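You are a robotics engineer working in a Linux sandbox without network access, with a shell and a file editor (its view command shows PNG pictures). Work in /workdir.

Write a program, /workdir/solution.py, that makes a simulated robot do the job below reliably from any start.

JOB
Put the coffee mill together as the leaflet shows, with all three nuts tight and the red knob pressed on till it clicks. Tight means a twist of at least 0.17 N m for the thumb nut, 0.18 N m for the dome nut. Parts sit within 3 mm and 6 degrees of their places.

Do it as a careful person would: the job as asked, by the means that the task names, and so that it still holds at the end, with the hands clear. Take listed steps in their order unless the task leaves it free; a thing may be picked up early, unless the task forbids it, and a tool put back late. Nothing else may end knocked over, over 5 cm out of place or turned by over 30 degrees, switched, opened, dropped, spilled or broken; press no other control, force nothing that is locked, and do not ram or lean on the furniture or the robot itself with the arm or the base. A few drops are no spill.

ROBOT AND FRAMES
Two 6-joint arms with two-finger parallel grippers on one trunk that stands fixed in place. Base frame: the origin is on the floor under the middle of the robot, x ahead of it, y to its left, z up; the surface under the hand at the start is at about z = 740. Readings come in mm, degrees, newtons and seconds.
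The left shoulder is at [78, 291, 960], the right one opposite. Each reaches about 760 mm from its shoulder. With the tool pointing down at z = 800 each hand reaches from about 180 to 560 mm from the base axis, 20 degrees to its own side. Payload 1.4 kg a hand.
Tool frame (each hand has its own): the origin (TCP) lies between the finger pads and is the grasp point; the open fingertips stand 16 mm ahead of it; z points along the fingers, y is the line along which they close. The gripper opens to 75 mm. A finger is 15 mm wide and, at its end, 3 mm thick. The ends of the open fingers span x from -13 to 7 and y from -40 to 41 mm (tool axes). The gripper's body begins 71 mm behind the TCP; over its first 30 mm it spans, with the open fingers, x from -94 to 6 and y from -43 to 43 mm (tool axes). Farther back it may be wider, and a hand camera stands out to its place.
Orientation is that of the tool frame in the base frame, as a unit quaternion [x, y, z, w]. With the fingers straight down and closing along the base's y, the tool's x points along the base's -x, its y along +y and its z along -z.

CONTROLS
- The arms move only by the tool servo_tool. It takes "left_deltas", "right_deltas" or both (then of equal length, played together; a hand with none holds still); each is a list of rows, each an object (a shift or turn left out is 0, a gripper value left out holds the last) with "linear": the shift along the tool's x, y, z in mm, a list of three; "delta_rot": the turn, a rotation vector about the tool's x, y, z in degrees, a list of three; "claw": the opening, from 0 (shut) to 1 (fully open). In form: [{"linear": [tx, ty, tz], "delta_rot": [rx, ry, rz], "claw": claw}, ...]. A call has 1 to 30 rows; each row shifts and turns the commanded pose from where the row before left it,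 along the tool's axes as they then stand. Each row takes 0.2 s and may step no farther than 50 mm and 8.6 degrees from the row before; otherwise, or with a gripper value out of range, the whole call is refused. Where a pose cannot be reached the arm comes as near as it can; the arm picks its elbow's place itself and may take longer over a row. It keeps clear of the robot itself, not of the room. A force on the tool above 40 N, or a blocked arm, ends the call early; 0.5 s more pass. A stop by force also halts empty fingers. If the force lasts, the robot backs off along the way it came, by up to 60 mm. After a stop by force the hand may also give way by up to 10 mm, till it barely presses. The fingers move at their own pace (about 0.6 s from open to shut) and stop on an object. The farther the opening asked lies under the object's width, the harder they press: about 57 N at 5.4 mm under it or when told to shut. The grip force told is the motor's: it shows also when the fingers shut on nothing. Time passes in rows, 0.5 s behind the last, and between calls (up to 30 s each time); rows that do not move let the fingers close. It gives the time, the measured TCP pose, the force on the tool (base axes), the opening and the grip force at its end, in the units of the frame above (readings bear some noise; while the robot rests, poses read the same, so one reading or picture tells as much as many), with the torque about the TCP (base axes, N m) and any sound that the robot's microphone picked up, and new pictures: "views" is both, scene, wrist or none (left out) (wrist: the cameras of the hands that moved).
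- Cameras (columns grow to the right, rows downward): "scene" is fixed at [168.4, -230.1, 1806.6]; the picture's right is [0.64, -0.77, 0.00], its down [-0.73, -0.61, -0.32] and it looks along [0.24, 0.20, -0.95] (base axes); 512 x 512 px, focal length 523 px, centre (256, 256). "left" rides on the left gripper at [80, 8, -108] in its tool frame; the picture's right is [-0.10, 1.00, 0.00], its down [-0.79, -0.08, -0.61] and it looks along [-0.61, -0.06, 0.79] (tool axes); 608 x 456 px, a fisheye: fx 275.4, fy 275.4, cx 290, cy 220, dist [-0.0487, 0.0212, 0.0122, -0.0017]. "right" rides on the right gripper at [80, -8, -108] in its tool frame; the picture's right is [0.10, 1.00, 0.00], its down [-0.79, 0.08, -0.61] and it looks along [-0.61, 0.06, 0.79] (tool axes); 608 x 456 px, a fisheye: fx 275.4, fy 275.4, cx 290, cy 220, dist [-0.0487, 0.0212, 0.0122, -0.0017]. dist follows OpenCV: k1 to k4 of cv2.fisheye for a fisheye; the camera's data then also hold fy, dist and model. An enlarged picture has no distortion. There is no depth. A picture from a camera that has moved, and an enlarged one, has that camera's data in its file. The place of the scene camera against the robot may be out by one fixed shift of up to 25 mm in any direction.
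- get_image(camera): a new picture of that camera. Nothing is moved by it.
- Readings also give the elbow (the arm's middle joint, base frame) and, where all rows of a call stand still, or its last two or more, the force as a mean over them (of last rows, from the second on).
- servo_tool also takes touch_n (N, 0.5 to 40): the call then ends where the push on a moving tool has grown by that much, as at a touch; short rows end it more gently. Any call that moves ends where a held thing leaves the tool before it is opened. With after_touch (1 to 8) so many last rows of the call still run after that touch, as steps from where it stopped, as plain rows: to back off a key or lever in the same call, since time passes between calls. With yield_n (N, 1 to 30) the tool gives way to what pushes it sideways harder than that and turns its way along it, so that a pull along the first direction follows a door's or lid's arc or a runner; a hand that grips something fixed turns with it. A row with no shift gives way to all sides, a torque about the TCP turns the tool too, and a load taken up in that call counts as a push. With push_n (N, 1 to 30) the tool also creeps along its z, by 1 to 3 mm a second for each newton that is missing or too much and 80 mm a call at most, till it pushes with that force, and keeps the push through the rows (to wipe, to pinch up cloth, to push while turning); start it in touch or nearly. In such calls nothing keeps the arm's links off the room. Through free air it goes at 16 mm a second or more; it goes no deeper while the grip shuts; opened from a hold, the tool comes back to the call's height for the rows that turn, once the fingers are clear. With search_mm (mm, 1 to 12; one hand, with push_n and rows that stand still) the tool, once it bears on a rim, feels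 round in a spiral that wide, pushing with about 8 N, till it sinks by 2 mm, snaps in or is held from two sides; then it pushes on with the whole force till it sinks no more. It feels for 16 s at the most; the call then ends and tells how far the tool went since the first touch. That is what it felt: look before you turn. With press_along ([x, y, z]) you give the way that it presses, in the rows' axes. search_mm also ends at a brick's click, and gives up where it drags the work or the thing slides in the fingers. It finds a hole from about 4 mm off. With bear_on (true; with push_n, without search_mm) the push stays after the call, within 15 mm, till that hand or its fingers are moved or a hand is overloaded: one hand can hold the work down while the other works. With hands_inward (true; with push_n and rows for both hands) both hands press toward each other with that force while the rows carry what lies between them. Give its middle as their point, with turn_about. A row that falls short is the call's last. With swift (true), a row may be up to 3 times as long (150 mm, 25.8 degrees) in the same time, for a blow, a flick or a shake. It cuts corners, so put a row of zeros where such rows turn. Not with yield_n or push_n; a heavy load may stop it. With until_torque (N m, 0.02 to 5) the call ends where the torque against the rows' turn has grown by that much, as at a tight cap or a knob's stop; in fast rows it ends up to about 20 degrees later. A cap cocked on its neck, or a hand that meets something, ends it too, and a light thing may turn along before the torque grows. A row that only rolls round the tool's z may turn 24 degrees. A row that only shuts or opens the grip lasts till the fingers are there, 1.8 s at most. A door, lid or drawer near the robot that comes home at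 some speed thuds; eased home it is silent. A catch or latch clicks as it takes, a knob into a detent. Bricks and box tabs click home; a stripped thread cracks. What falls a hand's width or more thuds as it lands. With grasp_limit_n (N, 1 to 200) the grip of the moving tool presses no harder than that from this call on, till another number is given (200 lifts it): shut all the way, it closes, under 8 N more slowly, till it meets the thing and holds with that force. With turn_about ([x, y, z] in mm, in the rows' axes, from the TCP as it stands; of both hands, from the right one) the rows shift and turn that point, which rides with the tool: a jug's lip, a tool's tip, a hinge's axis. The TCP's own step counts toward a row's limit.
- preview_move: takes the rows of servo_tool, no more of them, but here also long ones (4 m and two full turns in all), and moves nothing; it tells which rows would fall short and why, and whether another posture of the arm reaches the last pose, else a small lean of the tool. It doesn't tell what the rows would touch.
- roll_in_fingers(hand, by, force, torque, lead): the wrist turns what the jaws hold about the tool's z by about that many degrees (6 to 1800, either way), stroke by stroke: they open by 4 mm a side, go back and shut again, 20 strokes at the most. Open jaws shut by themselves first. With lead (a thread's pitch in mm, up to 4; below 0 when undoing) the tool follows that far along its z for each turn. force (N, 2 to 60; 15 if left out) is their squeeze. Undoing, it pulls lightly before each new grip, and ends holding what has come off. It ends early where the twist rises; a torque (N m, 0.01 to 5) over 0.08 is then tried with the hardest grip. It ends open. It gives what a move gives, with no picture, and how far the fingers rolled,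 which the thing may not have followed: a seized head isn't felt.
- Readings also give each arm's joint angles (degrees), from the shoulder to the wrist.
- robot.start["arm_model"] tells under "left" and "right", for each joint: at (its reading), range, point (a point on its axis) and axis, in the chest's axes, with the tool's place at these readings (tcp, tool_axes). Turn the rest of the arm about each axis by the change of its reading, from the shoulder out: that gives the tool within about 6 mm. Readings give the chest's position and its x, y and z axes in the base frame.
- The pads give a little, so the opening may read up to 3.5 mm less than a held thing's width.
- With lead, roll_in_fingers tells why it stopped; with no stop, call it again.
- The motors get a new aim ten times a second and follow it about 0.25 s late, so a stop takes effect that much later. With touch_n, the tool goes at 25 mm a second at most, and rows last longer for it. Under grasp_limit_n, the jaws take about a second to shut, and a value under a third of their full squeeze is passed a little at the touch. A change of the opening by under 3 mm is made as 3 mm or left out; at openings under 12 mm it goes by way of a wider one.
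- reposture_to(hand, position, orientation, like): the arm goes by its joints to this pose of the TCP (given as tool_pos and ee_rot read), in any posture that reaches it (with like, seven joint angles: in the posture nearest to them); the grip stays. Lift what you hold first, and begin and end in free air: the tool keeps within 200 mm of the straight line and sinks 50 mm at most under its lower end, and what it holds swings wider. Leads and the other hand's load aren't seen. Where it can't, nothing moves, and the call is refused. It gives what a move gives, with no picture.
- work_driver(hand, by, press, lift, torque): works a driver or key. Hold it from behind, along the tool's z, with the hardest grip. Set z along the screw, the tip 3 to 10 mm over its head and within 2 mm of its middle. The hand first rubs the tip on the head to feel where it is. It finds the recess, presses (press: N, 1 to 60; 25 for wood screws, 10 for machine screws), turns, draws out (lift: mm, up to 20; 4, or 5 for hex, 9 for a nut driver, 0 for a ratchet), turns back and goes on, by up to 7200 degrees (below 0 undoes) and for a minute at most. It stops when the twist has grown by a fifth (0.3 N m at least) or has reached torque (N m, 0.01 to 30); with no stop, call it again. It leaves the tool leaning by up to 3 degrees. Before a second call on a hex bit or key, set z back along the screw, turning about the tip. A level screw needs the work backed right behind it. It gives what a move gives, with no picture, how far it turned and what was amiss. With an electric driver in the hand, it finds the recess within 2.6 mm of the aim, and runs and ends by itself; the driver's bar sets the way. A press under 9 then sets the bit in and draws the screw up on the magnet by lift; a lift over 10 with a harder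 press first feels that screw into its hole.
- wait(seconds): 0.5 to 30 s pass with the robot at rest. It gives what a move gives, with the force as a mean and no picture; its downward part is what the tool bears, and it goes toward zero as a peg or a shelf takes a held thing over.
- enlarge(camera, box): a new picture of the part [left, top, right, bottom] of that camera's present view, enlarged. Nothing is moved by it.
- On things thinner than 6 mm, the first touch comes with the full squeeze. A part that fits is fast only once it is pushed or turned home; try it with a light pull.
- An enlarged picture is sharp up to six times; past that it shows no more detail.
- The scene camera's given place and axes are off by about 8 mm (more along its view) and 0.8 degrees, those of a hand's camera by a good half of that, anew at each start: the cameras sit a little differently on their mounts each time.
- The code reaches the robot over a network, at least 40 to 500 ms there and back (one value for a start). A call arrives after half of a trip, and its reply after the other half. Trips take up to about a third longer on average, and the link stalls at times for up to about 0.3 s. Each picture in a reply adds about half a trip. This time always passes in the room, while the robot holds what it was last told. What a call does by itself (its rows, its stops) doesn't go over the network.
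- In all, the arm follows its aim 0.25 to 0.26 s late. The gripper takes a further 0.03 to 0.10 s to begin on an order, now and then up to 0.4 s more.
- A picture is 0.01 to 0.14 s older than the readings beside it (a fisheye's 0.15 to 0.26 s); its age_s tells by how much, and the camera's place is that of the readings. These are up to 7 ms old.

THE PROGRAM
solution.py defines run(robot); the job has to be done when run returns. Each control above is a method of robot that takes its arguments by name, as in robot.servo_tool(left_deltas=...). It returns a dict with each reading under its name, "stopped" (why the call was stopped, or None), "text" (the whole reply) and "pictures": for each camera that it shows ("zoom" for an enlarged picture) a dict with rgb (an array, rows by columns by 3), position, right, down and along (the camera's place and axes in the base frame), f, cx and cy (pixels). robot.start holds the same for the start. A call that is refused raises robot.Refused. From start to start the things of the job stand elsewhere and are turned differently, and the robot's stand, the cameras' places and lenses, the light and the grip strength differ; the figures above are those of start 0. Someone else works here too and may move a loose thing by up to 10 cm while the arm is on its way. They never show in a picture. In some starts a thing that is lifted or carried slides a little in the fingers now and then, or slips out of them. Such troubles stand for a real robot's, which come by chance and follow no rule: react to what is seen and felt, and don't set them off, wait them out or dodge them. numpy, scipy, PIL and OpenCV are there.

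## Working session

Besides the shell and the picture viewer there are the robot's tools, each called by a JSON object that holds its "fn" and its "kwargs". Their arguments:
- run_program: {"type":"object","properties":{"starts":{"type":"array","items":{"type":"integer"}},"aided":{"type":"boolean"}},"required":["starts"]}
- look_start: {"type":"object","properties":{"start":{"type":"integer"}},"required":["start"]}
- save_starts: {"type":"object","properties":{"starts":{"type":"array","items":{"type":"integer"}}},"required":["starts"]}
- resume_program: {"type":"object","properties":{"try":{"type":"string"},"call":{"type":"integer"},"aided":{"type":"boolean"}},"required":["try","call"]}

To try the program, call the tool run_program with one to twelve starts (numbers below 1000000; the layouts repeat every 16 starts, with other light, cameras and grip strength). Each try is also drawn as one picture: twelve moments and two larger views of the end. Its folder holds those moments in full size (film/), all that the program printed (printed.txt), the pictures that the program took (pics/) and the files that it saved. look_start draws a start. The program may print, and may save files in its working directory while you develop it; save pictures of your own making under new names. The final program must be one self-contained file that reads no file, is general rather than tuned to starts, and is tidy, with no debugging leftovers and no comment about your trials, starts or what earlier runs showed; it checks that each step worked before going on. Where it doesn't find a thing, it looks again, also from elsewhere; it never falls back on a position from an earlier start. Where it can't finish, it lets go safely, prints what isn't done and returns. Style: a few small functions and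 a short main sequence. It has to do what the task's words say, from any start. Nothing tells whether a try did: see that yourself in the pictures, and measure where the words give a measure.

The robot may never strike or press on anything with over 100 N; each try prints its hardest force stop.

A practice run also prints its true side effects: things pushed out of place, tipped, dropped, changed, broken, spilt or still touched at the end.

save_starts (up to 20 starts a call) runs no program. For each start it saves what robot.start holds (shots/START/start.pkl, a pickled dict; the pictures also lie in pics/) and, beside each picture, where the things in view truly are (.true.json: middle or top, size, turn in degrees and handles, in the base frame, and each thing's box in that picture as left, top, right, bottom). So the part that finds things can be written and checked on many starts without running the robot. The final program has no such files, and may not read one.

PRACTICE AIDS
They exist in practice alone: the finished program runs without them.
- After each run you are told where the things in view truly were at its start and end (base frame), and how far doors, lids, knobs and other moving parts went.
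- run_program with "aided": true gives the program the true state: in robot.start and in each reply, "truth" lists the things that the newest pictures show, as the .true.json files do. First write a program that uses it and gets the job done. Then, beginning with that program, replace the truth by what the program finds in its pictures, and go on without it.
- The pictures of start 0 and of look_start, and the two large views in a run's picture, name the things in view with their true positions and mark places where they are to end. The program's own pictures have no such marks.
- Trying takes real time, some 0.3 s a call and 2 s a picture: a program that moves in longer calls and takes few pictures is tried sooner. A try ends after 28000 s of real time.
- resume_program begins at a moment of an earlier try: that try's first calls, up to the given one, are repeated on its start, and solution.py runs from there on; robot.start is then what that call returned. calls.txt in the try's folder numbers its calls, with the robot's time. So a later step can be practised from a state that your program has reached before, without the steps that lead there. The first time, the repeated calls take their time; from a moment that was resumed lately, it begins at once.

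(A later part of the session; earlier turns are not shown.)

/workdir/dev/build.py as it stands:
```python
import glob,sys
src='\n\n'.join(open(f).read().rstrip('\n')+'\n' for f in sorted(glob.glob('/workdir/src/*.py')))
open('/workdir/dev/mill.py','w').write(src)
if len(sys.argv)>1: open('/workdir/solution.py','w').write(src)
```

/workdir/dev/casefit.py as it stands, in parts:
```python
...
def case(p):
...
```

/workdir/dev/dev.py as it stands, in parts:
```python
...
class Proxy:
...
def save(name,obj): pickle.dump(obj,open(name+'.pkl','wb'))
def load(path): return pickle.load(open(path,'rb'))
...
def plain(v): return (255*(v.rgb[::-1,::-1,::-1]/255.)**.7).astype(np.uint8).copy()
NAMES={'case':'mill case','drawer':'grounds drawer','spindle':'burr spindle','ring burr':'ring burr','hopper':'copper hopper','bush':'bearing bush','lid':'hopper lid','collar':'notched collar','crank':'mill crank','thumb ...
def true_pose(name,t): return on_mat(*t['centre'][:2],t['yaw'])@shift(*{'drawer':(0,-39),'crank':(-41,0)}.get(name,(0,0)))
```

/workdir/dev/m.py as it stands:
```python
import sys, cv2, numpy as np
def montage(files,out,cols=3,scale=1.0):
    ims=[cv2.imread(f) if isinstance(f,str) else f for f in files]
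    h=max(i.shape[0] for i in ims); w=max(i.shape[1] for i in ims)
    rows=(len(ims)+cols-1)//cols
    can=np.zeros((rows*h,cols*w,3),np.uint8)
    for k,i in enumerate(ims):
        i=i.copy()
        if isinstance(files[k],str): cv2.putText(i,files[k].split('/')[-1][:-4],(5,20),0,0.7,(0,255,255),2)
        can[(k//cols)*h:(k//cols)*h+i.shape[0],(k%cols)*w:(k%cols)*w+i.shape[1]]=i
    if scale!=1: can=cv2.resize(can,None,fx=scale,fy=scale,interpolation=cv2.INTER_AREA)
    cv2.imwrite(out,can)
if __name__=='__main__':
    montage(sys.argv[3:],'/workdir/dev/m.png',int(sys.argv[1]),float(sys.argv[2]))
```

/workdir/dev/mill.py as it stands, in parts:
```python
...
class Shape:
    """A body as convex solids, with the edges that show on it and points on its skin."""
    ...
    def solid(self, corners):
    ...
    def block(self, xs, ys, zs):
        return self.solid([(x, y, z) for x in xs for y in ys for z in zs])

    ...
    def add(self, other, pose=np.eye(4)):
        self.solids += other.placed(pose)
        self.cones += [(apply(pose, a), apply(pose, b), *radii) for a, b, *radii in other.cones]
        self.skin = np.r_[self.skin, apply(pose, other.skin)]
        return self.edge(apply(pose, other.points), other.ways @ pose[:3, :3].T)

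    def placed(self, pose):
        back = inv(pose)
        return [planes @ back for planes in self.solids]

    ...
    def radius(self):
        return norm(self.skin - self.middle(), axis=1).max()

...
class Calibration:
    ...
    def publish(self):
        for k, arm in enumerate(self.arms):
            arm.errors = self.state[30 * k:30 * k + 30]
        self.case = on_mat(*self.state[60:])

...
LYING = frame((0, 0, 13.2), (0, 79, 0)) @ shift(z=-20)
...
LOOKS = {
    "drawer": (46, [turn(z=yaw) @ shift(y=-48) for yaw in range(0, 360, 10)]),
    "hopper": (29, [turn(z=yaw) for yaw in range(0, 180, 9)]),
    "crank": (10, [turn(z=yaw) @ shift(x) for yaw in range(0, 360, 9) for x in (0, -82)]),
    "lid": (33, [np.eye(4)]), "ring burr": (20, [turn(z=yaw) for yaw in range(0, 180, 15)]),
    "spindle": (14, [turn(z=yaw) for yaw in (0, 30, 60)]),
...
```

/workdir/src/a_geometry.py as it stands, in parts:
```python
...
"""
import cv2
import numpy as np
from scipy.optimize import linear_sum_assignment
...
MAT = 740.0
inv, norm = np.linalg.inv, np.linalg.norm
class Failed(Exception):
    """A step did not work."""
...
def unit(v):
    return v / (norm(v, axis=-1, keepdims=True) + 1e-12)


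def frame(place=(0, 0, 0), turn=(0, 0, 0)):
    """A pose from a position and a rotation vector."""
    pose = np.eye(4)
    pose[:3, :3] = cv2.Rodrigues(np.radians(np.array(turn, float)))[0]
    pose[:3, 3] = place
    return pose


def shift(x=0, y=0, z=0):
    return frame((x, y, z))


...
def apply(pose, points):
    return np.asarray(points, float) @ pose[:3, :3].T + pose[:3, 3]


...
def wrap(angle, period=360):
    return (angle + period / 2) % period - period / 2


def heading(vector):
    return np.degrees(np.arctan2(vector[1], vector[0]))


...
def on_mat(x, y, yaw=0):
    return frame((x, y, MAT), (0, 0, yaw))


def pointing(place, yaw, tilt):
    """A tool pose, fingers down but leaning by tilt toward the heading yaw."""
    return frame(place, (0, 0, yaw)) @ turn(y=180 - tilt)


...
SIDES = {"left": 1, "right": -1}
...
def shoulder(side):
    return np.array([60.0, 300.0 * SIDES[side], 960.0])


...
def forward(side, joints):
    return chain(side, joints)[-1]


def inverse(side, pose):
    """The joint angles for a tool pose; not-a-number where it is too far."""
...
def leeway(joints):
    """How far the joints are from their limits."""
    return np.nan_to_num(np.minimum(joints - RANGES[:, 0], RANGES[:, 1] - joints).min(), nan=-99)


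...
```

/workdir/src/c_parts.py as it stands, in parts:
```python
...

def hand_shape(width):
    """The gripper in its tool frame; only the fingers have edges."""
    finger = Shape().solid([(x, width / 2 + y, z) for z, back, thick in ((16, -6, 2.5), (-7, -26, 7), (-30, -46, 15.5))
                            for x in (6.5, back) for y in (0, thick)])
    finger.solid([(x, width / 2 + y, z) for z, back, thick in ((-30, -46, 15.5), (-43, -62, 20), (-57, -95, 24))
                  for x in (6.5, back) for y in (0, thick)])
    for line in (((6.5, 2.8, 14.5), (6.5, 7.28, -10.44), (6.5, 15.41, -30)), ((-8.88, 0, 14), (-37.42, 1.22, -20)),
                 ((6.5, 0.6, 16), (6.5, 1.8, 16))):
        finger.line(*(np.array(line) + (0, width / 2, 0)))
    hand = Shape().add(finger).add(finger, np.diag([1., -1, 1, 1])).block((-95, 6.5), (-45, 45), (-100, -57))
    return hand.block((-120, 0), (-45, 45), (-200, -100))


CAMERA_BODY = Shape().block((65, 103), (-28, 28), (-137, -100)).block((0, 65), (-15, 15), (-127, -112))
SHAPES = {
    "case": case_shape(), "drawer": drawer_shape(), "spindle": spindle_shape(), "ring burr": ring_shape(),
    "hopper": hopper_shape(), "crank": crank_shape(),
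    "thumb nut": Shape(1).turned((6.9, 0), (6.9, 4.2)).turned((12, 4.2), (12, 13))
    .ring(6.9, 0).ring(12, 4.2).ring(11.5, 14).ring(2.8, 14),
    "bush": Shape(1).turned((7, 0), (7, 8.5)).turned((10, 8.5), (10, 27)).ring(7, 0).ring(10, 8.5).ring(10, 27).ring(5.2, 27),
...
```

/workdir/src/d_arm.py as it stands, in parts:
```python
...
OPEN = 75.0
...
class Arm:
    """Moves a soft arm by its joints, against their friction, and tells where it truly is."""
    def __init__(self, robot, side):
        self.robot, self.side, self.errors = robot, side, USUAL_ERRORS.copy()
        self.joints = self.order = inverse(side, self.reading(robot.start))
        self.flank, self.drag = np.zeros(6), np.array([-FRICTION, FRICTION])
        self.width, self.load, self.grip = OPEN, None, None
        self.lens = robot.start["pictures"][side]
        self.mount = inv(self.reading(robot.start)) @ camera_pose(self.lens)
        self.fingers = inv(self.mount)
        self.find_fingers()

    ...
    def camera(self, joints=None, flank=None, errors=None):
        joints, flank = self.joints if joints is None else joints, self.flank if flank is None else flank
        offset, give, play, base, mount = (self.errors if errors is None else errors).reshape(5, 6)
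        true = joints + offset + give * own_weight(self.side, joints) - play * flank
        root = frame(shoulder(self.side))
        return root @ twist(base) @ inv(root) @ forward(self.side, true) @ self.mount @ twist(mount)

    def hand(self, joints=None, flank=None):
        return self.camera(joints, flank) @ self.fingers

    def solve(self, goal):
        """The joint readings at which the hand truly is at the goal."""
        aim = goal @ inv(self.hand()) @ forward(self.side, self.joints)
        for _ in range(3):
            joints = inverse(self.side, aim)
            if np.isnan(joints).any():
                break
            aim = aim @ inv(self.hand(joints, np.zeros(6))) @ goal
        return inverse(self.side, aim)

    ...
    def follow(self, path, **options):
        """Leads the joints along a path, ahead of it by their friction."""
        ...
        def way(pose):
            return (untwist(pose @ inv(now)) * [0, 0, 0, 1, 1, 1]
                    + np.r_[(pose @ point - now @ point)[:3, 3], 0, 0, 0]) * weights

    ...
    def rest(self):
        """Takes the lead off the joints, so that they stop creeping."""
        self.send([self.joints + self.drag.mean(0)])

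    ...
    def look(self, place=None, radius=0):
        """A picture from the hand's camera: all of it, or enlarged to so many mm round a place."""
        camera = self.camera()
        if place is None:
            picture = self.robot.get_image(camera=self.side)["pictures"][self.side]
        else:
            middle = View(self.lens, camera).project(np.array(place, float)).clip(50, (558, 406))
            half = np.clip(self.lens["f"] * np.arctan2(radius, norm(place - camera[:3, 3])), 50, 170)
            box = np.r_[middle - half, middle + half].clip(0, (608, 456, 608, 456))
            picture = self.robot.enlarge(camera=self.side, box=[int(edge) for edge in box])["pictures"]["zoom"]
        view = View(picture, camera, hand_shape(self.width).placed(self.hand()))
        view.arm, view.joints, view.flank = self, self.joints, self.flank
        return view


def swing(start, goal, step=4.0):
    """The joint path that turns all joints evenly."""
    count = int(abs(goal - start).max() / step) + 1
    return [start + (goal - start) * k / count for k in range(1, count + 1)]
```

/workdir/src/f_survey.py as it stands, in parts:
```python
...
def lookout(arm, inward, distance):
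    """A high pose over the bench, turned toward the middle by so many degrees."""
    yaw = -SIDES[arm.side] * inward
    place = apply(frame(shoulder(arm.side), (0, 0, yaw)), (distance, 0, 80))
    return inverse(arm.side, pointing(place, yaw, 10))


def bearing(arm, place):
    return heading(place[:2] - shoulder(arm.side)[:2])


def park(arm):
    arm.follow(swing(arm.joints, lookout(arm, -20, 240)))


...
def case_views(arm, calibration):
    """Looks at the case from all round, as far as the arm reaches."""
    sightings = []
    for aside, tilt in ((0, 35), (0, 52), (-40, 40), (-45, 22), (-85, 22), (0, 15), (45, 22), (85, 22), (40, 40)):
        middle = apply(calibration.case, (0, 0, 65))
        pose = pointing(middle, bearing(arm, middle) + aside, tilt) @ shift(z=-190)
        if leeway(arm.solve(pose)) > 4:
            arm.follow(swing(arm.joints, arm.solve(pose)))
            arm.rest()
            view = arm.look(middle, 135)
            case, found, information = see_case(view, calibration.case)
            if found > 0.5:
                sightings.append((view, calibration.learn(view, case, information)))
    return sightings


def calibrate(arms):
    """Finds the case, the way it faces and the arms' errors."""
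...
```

View /workdir/dev/m.png

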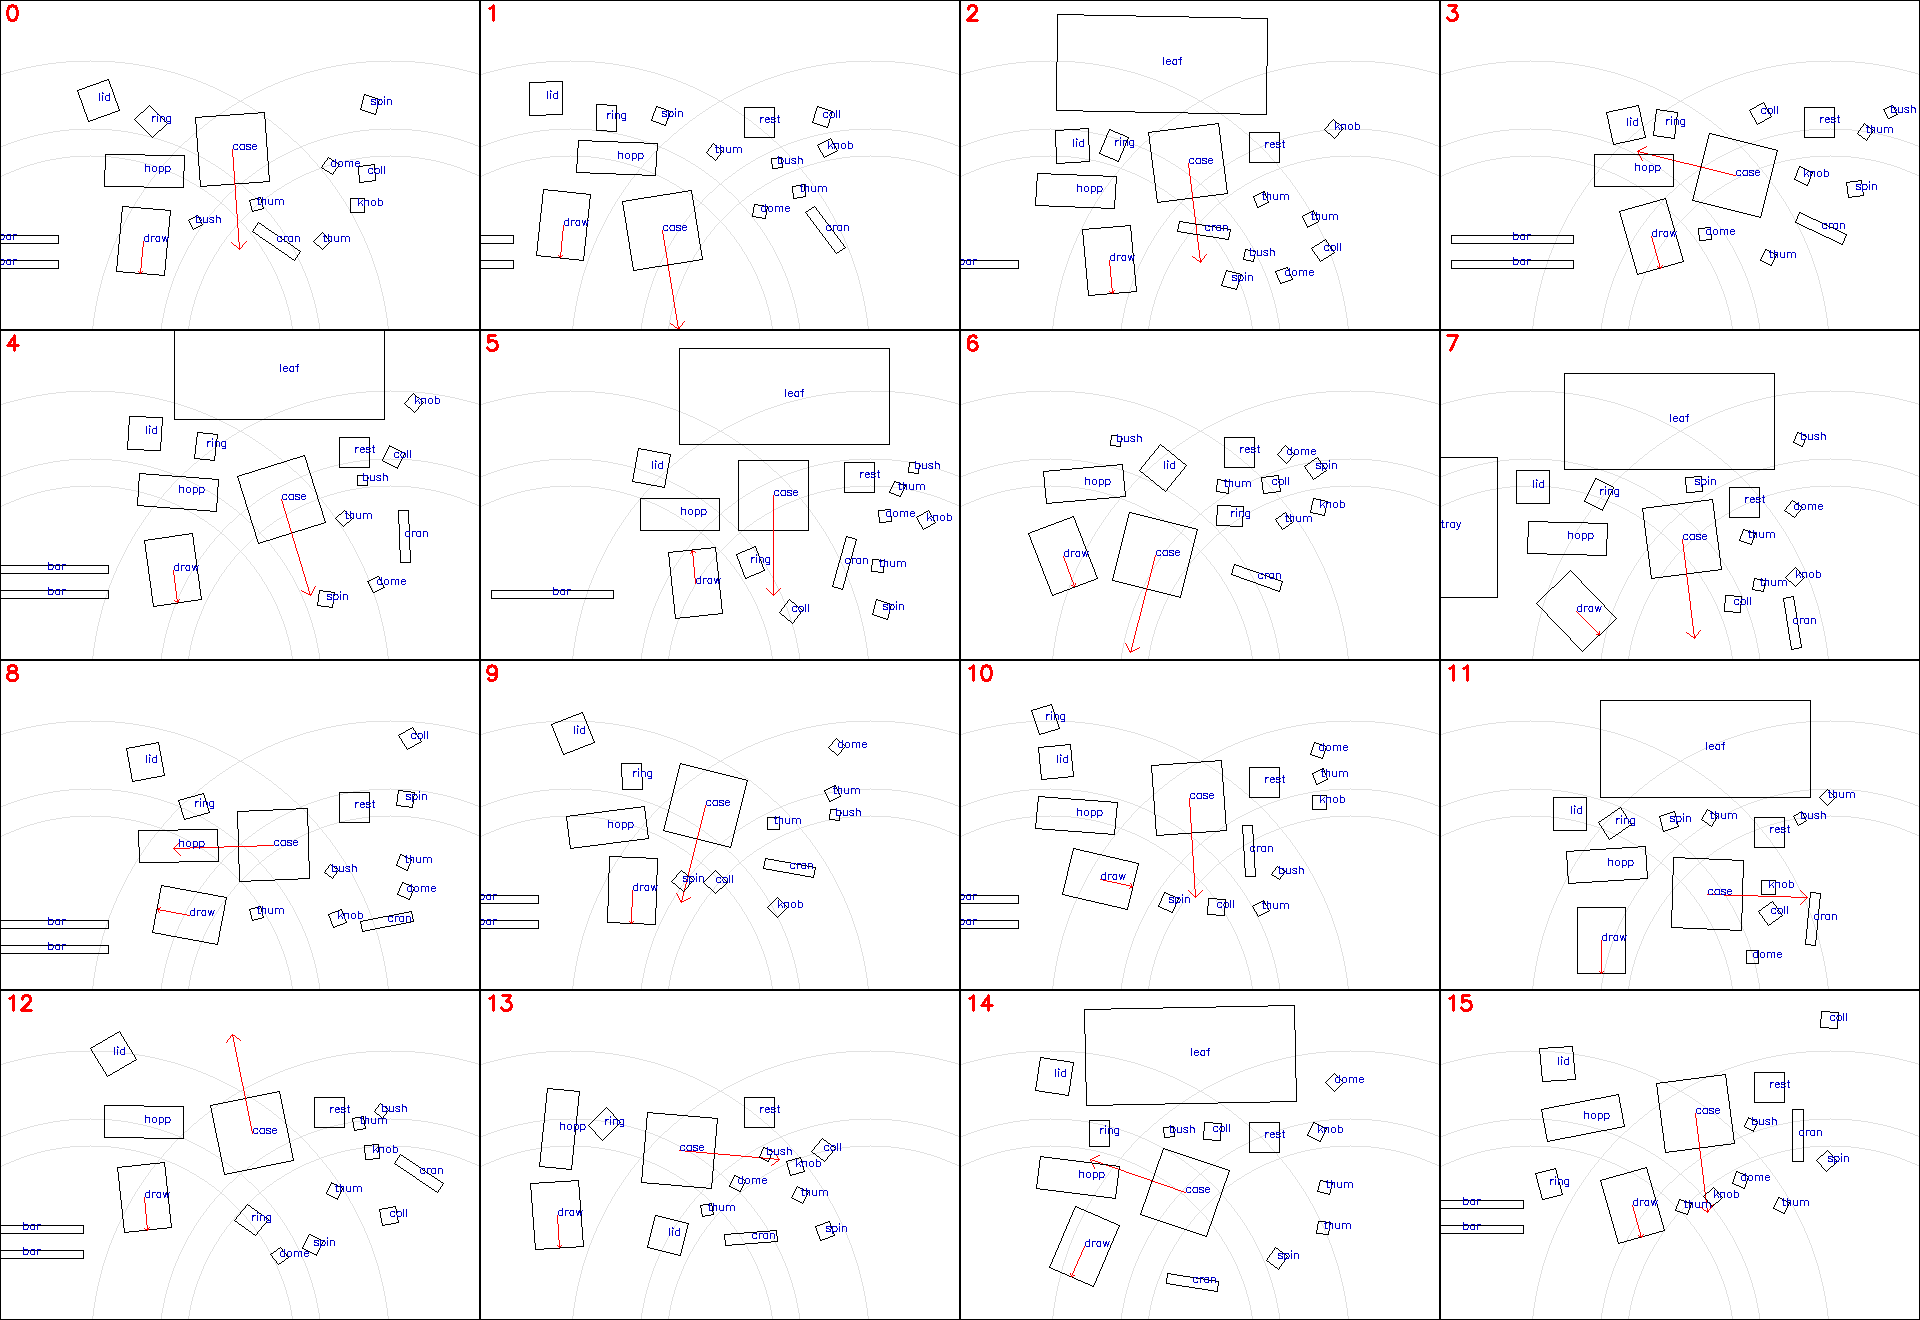

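```bash
cd /workdir; cat > src/h_world.py <<'EOF'
# ---------------------------------------------------------------- the things, and moving among them

class Thing:
    """A shape that lies on the mat, or rides on a hand or on the case."""

    def __init__(self, kind, pose, shape=None):
        self.kind, self.shape, self.carrier, self.local = kind, shape or SHAPES[kind], None, pose
        self.reach = self.shape.radius()

    @property
    def pose(self):
        return self.local if self.carrier is None else self.carrier.pose @ self.local

    def put(self, pose, carrier=None):
        self.carrier, self.local = carrier, pose if carrier is None else inv(carrier.pose) @ pose

    def middle(self):
        return apply(self.pose, self.shape.middle())

    def solids(self):
        return self.shape.placed(self.pose)

    def gap(self, points):
        near = points[norm(points - self.middle(), axis=1) < self.reach + 40]
        return gap(apply(inv(self.pose), near), self.shape.solids) if len(near) else 40


TRUNK = Shape().block((-100, 165), (-330, 330), (MAT, 900))


class Bench:
    """Knows where everything is and moves the arms clear of it."""

    def __init__(self, arms, calibration):
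        self.arms, self.calibration = arms, calibration
        self.case = Thing("case", np.eye(4))
        self.case.carrier = calibration
        self.things = [self.case, Thing("trunk", np.eye(4), TRUNK)]

    def named(self, kind):
        return [thing for thing in self.things if thing.kind == kind]

    def other(self, arm):
        return self.arms[1 - self.arms.index(arm)]

    def solids(self, but=()):
        return [planes for thing in self.things if thing not in but for planes in thing.solids()]

    def room(self, points, arm, but=()):
        """The least distance of the points from the things and from the other hand."""
        things = [thing for thing in self.things if thing not in but and thing.carrier is not arm]
        return min(thing.gap(points) for thing in things + [self.other(arm).body()])

    def sweep_room(self, arm, path):
        """The room that the hand and its load have at each place of a joint path."""
        skin = np.vstack([arm.body().shape.skin] + [apply(thing.local, thing.shape.skin)
                                                    for thing in self.things if thing.carrier is arm])
        clouds = (apply(arm.hand(joints), skin) for joints in path)
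        return np.array([min(self.room(points, arm), points[:, 2].min() - MAT) for points in clouds])

    def travel(self, arm, goal):
        """Takes the hand to a pose or to joint angles, over whatever is in the way."""
        goal = arm.solve(goal) if goal.ndim == 2 else goal
        if leeway(goal) < 0:
            raise Failed(f"the {arm.side} arm can't reach there")
        routes = []
        for height in (0, 30, 60, 100, 150, 200):
            stops = [arm.joints, raised(arm, arm.joints, height), raised(arm, goal, height), goal]
            path = [joints for a, b in zip(stops, stops[1:]) if norm(b - a) > 0.01 for joints in swing(a, b)] or [goal]
            room = self.sweep_room(arm, [arm.joints] + path)
            places = np.array([forward(arm.side, joints)[:3, 3] for joints in [arm.joints] + path])
            wanted = np.minimum(*(room[end] - 1 + 0.15 * norm(places - places[end], axis=1) for end in (0, -1)))
            routes.append(((room - wanted.clip(None, 20)).min(), path))
            if routes[-1][0] > 0:
                break
        arm.follow(max(routes, key=lambda route: route[0])[1])


def raised(arm, joints, height):
    """The posture with the tool so much higher, drawn back as far as that needs."""
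    pose = forward(arm.side, joints)
    inward = unit((shoulder(arm.side) - pose[:3, 3]) * [1, 1, 0])
    height = min(height, max(0, 1080 - pose[2, 3]))
    for back in range(0, 200 if height else 0, 10):
        higher = inverse(arm.side, frame(inward * back + [0, 0, height]) @ pose)
        if leeway(higher) > 2:
            return higher
    return joints
EOF
python - <<'EOF'
import re
p='/workdir/src/d_arm.py'; s=open(p).read()
s=s.replace('''    def solve(self, goal):''','''    @property
    def pose(self):
        return self.hand()

    def body(self):
        return Thing("hand", self.pose, gripper(round(self.width)))

    def solve(self, goal):''')
s=s.replace("hand_shape(self.width).placed(self.hand())","hand_shape(round(self.width)).placed(self.pose)")
s=s.replace("self.width, self.load, self.grip = OPEN, None, None","self.width = OPEN")
open(p,'w').write(s)
p='/workdir/src/c_parts.py'; s=open(p).read()
s=s.replace("def hand_shape(width):","@cache\ndef hand_shape(width):")
s=s.replace('''CAMERA_BODY = Shape().block((65, 103), (-28, 28), (-137, -100)).block((0, 65), (-15, 15), (-127, -112))
''','''@cache
def gripper(width):
    """The hand with its camera."""
    return Shape().add(hand_shape(width)).block((65, 103), (-28, 28), (-137, -100)).block((0, 65), (-15, 15), (-127, -112))


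''')
s=s.replace("block((-95, 6.5), (-45, 45), (-100, -57))","block((-95, 6.5), (-45, 45), (-100, -70))")
s=s.replace("(-57, -95, 24))\n","(-57, -95, 24), (-70, -95, 24))\n")
open(p,'w').write(s)
p='/workdir/src/a_geometry.py'; s=open(p).read()
s=s.replace("import cv2\n","from functools import cache\n\nimport cv2\n")
open(p,'w').write(s)
p='/workdir/src/e_calibration.py'; s=open(p).read()
s=s.replace("self.case = on_mat(*self.state[60:])","self.pose = on_mat(*self.state[60:])")
open(p,'w').write(s)
p='/workdir/src/f_survey.py'; s=open(p).read()
s=s.replace("calibration.case","calibration.pose")
open(p,'w').write(s)
EOF
cat >> dev/dev.py <<'EOF'
def truth_bench(arms,c):
    """bench filled from the saved layouts (development only)"""
    import lay
    b=Bench(arms,c); best=None
    for s in range(16):
        ts=lay.things(s); t=[t for t in ts if t['name']=='mill case'][0]
        d=norm(np.array(t['centre'][:2])-c.pose[:2,3]+[-5,0])+5*abs(wrap(t['yaw']-heading(c.pose[:3,0])))
        if best is None or d<best[0]: best=(d,s,ts,t)
    d,s,ts,t=best; off=shift(*(c.pose[:2,3]-t['centre'][:2])); print('layout',s,'offset',off[:2,3])
    back={v:k for k,v in NAMES.items()}
    for t in ts:
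        k=back.get(t['name'])
        if k=='knob':
            b.things.append(Thing(k,off@on_mat(*t['centre'][:2],t['yaw'])@LYING))
        elif k and k!='case': b.things.append(Thing(k,off@true_pose(k,t)))
        elif not k and 'leaflet' not in t['name']:
            w,h,z=t['size']; b.things.append(Thing('clutter',off@on_mat(*t['centre'][:2],t['yaw']),Shape().block((-w/2,w/2),(-h/2,h/2),(0,z))))
        elif not k:
            w,h,z=t['size']; b.things.append(Thing('clutter',off@on_mat(*t['centre'][:2],t['yaw']),Shape().solid([(x,y,zz) for x in(-w/2,w/2) for y,zz in((-h/2,0),(h/2,0),(h/2,z),(-h/2,10))])))
    return b
def _tstate(s):
    d=dict(s.__dict__)
    if s.kind in SHAPES: d['shape']=None
    return d
def _tset(s,d):
    s.__dict__.update(d)
    if s.shape is None: s.shape=SHAPES[s.kind]
Thing.__getstate__=_tstate; Thing.__setstate__=_tset
EOF
cat > solution.py <<'EOF'
import sys; sys.path.insert(0,'/workdir/dev')
from dev import *
def run(robot):
    robot=Proxy(robot); arms=[Arm(robot,s) for s in SIDES]
    for a in arms: park(a)
    c=calibrate(arms); b=truth_bench(arms,c); out=[]
    save('state',(robot.n,b)); print('calls',robot.n)
    for a in arms:
        for t in sorted(b.things,key=lambda t:t.pose[1,3]):
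            if t.kind not in LOOKS or (t.pose[1,3]>60)!=(a.side=='left'): continue
            m=t.middle(); n=0
            for aside,tilt in ((-80,0),(-45,30),(0,-10),(0,10),(0,38),(45,30),(80,0),(0,25)):
                for up in (45,65,85,110):
                    pose=pointing(m,bearing(a,m)+aside,tilt); pose=frame(unit(-pose[:3,2]+.5*pose[:3,0])*(up+(t.reach-15)*.8))@pose; j=a.solve(pose)
                    if leeway(j)>3 and b.sweep_room(a,[j])[0]>18:
                        b.travel(a,j); a.rest(); out.append((t,a.look(m,t.reach+14))); n+=1; break
            print(t.kind,n)
        b.travel(a,lookout(a,-20,240))
    save('views',(b,out))
EOF
python -c "
import sys; sys.path.insert(0,'dev')
from dev import *
import lay
print([ (t['name'],t['centre'],t['size'],t['yaw'],t['tilt']) for s in range(16) for t in lay.things(s) if 'leaf' in t['name']])
print(len(gripper(75).skin))
"
```

```text
[('coffee mill leaflet', [651.0, 76.0, 873.0], [420.0, 193.0, 265.0], -91.0, 0), ('coffee mill leaflet', [697.0, -78.0, 873.0], [420.0, 193.0, 265.0], -90.0, 0), ('coffee mill leaflet', [647.0, -128.0, 873.0], [420.0, 193.0, 265.0], -90.0, 0), ('coffee mill leaflet', [597.0, 22.0, 873.0], [420.0, 193.0, 265.0], -90.0, 0), ('coffee mill leaflet', [602.0, -51.0, 873.0], [420.0, 193.0, 265.0], -90.0, 0), ('coffee mill leaflet', [649.0, 19.0, 873.0], [420.0, 193.0, 265.0], -89.0, 0)]
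2520
```

{"fn": "run_program", "kwargs": {"starts": [2]}}

```text
start 2: the program ran to its end; ended at 472 s after 205 calls; force stops 0; side effects: none; picture: runs/015_start2/film.png
truly, at the start (base frame, mm): mill case middle [454.0, 24.0, 796.0], turned -83.0 degrees; grounds drawer middle [259.0, 181.0, 763.0], turned -85.0 degrees; burr spindle middle [220.0, -63.0, 797.0], turned -16.0 degrees; ring burr middle [489.0, 172.0, 751.0], turned 156.0 degrees; copper hopper middle [398.0, 248.0, 763.0], turned -92.0 degrees; bearing bush middle [269.0, -99.0, 754.0], turned -97.0 degrees; hopper lid middle [488.0, 255.0, 747.0], turned -88.0 degrees; notched collar middle [279.0, -246.0, 744.0], turned -56.0 degrees; mill crank middle [319.0, -8.0, 753.0], turned 81.0 degrees; thumb nut middle [381.0, -122.0, 747.0], turned 22.0 degrees; thumb nut middle [342.0, -221.0, 747.0], turned -153.0 degrees; dome nut middle [229.0, -168.0, 749.0], turned 111.0 degrees; crank knob middle [522.0, -268.0, 753.0], turned 50.0 degrees; spindle rest middle [485.0, -128.0, 750.0], turned 90.0 degrees; coffee mill leaflet middle [651.0, 76.0, 873.0], turned -91.0 degrees; dark bar middle [252.0, 485.0, 748.0], turned -90.0 degrees
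truly, at the end (base frame, mm): mill case middle [454.0, 24.0, 796.0], turned -83.0 degrees; grounds drawer middle [259.0, 181.0, 763.0], turned -85.0 degrees; burr spindle middle [220.0, -63.0, 797.0], turned -16.0 degrees; ring burr middle [489.0, 172.0, 751.0], turned 156.0 degrees; copper hopper middle [398.0, 248.0, 763.0], turned -92.0 degrees; bearing bush middle [193.0, -137.0, 754.0], turned -97.0 degrees; hopper lid middle [488.0, 255.0, 747.0], turned -88.0 degrees; notched collar middle [279.0, -246.0, 744.0], turned -56.0 degrees; mill crank middle [319.0, -8.0, 753.0], turned 81.0 degrees; thumb nut middle [381.0, -122.0, 747.0], turned 22.0 degrees; thumb nut middle [342.0, -221.0, 747.0], turned -153.0 degrees; dome nut middle [229.0, -168.0, 749.0], turned 111.0 degrees; crank knob middle [522.0, -268.0, 753.0], turned 50.0 degrees; dark bar middle [252.0, 485.0, 748.0], turned -90.0 degrees; linen tray middle [435.0, 480.0, 763.0], turned -90.0 degrees; spindle rest middle [485.0, -128.0, 750.0], turned 90.0 degrees
truly, parts that move: blue mailer right inner wall turns from 90 (shut) to 0 (open) degrees: -0 at the start, -0 to -0 on the way, -0 at the end
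layout 2 offset [-1.84 -0.33]
calls 54
ring burr 4
drawer 2
hopper 6
lid 6
knob 7
collar 3
thumb nut 5
dome nut 0
thumb nut 5
bush 3
spindle 2
crank 5
```

```bash
cd /workdir/dev; cat > t.py <<'EOF'
from dev import *
from m import montage
b,out=load('../runs/015_start2/views.pkl')
ims=[plain(v) for t,v in out]
montage(ims,'m.png',8,.4)
print([(t.kind,v.rgb.shape[:2],int(v.f)) for t,v in out])
EOF
python t.py
```

```text
[('ring burr', (608, 608), 1414), ('ring burr', (608, 608), 1568), ('ring burr', (608, 608), 1422), ('ring burr', (608, 608), 1306), ('drawer', (608, 608), 699), ('drawer', (608, 608), 641), ('hopper', (608, 608), 630), ('hopper', (608, 608), 630), ('hopper', (608, 608), 638), ('hopper', (608, 608), 639), ('hopper', (608, 608), 641), ('hopper', (608, 608), 641), ('lid', (608, 608), 1126), ('lid', (608, 608), 1531), ('lid', (608, 608), 1148), ('lid', (608, 608), 1140), ('lid', (608, 608), 1282), ('lid', (608, 608), 1551), ('knob', (608, 608), 1504), ('knob', (608, 608), 1483), ('knob', (608, 608), 1490), ('knob', (608, 608), 1618), ('knob', (608, 608), 1483), ('knob', (608, 608), 1504), ('knob', (608, 608), 1491), ('collar', (608, 608), 1618), ('collar', (608, 608), 1616), ('collar', (608, 608), 1616), ('thumb nut', (608, 608), 1618), ('thumb nut', (608, 608), 1618), ('thumb nut', (608, 608), 1624), ('thumb nut', (608, 608), 1611), ('thumb nut', (608, 608), 1618), ('thumb nut', (608, 608), 1603), ('thumb nut', (608, 608), 1616), ('thumb nut', (608, 608), 1616), ('thumb nut', (608, 608), 1605), ('thumb nut', (608, 608), 1611), ('bush', (608, 608), 1609), ('bush', (608, 608), 1618), ('bush', (608, 608), 1607), ('spindle', (608, 608), 1097), ('spindle', (608, 608), 988), ('crank', (608, 608), 945), ('crank', (608, 608), 942), ('crank', (608, 608), 861), ('crank',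 (608, 608), 949), ('crank', (608, 608), 1157)]
```

View /workdir/dev/m.png

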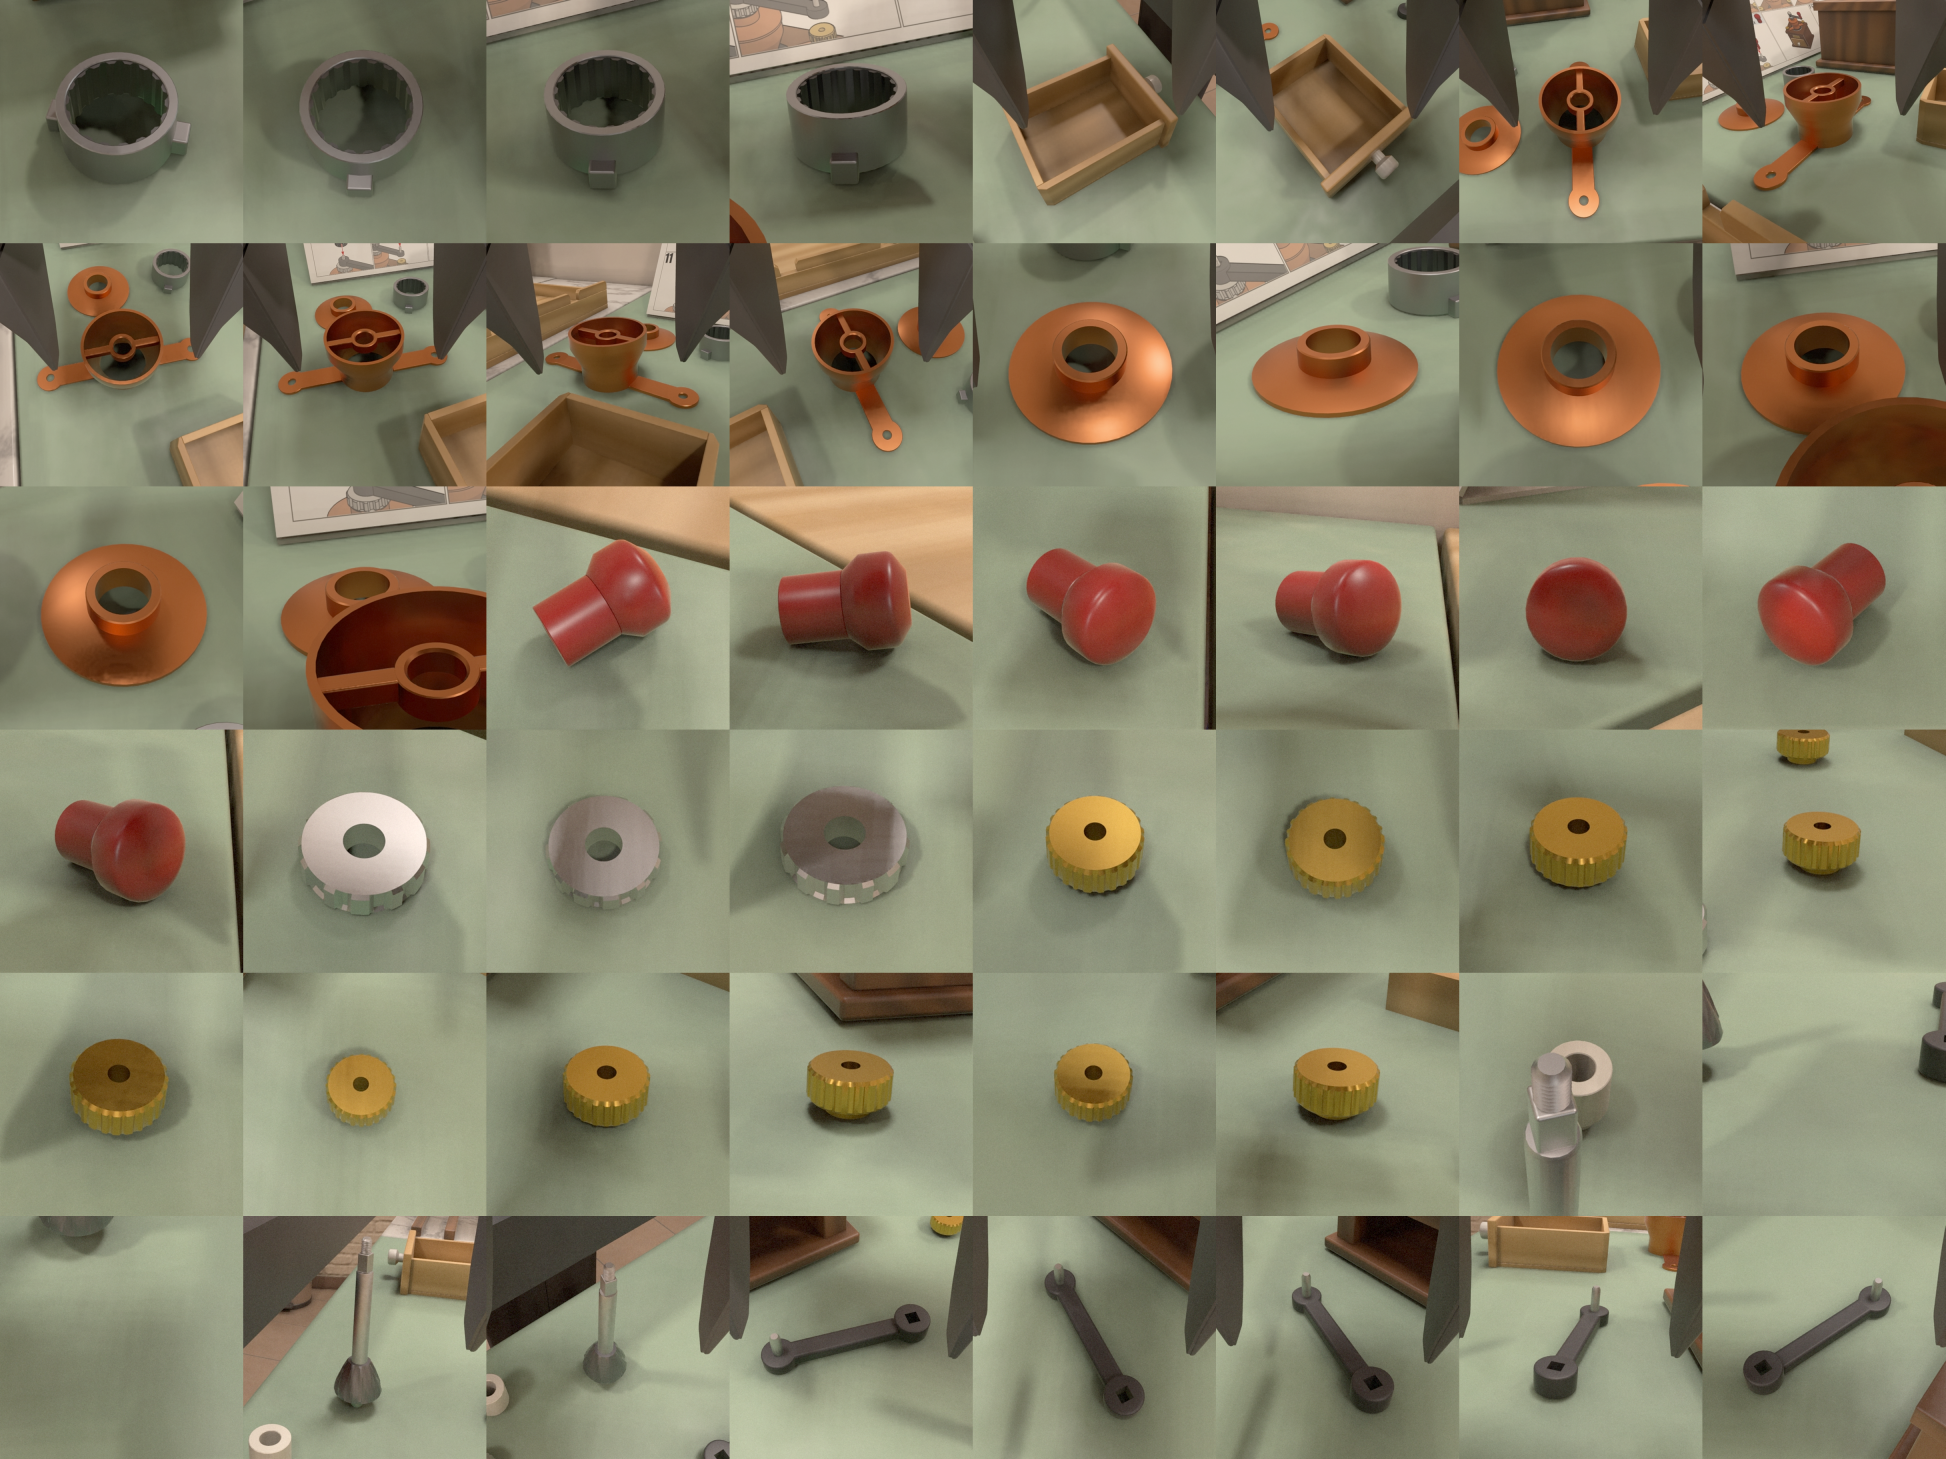

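```bash
cd /workdir; sed -i "s/if t.kind not in LOOKS or/if t.kind not in ('dome nut','bush','spindle','drawer','collar') or/" solution.py
```

```text
(no output)
```

{"fn": "run_program", "kwargs": {"starts": [13]}}

```text
start 13: the program ran to its end; ended at 288 s after 138 calls; force stops 0; side effects: none; picture: runs/016_start13/film.png
truly, at the start (base frame, mm): mill case middle [459.0, 81.0, 796.0], turned -5.0 degrees; grounds drawer middle [330.0, 326.0, 763.0], turned -86.0 degrees; burr spindle middle [298.0, -210.0, 797.0], turned 109.0 degrees; ring burr middle [512.0, 231.0, 751.0], turned 135.0 degrees; copper hopper middle [502.0, 321.0, 763.0], turned 174.0 degrees; bearing bush middle [451.0, -92.0, 754.0], turned 68.0 degrees; hopper lid middle [289.0, 104.0, 747.0], turned 76.0 degrees; notched collar middle [460.0, -207.0, 744.0], turned -128.0 degrees; mill crank middle [284.0, -62.0, 753.0], turned -86.0 degrees; thumb nut middle [340.0, 26.0, 747.0], turned 9.0 degrees; thumb nut middle [370.0, -160.0, 747.0], turned -26.0 degrees; dome nut middle [393.0, -35.0, 749.0], turned -113.0 degrees; crank knob middle [427.0, -151.0, 753.0], turned -165.0 degrees; seal stand middle [379.0, -710.0, 749.0], turned 90.0 degrees; spindle rest middle [535.0, -78.0, 750.0], turned 90.0 degrees; scrap tray middle [519.0, -670.0, 753.0], turned -90.0 degrees
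truly, at the end (base frame, mm): mill case middle [459.0, 81.0, 796.0], turned -5.0 degrees; grounds drawer middle [330.0, 326.0, 763.0], turned -86.0 degrees; burr spindle middle [298.0, -210.0, 797.0], turned 109.0 degrees; ring burr middle [512.0, 231.0, 751.0], turned 135.0 degrees; copper hopper middle [502.0, 321.0, 763.0], turned 174.0 degrees; bearing bush middle [451.0, -92.0, 754.0], turned 68.0 degrees; hopper lid middle [289.0, 104.0, 747.0], turned 76.0 degrees; notched collar middle [460.0, -207.0, 744.0], turned -128.0 degrees; mill crank middle [284.0, -62.0, 753.0], turned -86.0 degrees; thumb nut middle [340.0, 26.0, 747.0], turned 9.0 degrees; thumb nut middle [370.0, -160.0, 747.0], turned -26.0 degrees; dome nut middle [393.0, -35.0, 749.0], turned -113.0 degrees; crank knob middle [427.0, -151.0, 753.0], turned -165.0 degrees; linen tray middle [485.0, 530.0, 763.0], turned -90.0 degrees; seal stand middle [379.0, -710.0, 749.0], turned 90.0 degrees
layout 13 offset [19.3  -2.97]
calls 45
drawer 5
spindle 5
collar 7
bush 7
dome nut 6
```

```bash
cd /workdir/dev; cat > t.py <<'EOF'
from dev import *
from m import montage
b,out=load('../runs/016_start13/views.pkl')
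ims=[plain(v) for t,v in out]
montage(ims,'m.png',7,.42)
EOF
python t.py
```

```text
(no output)
```

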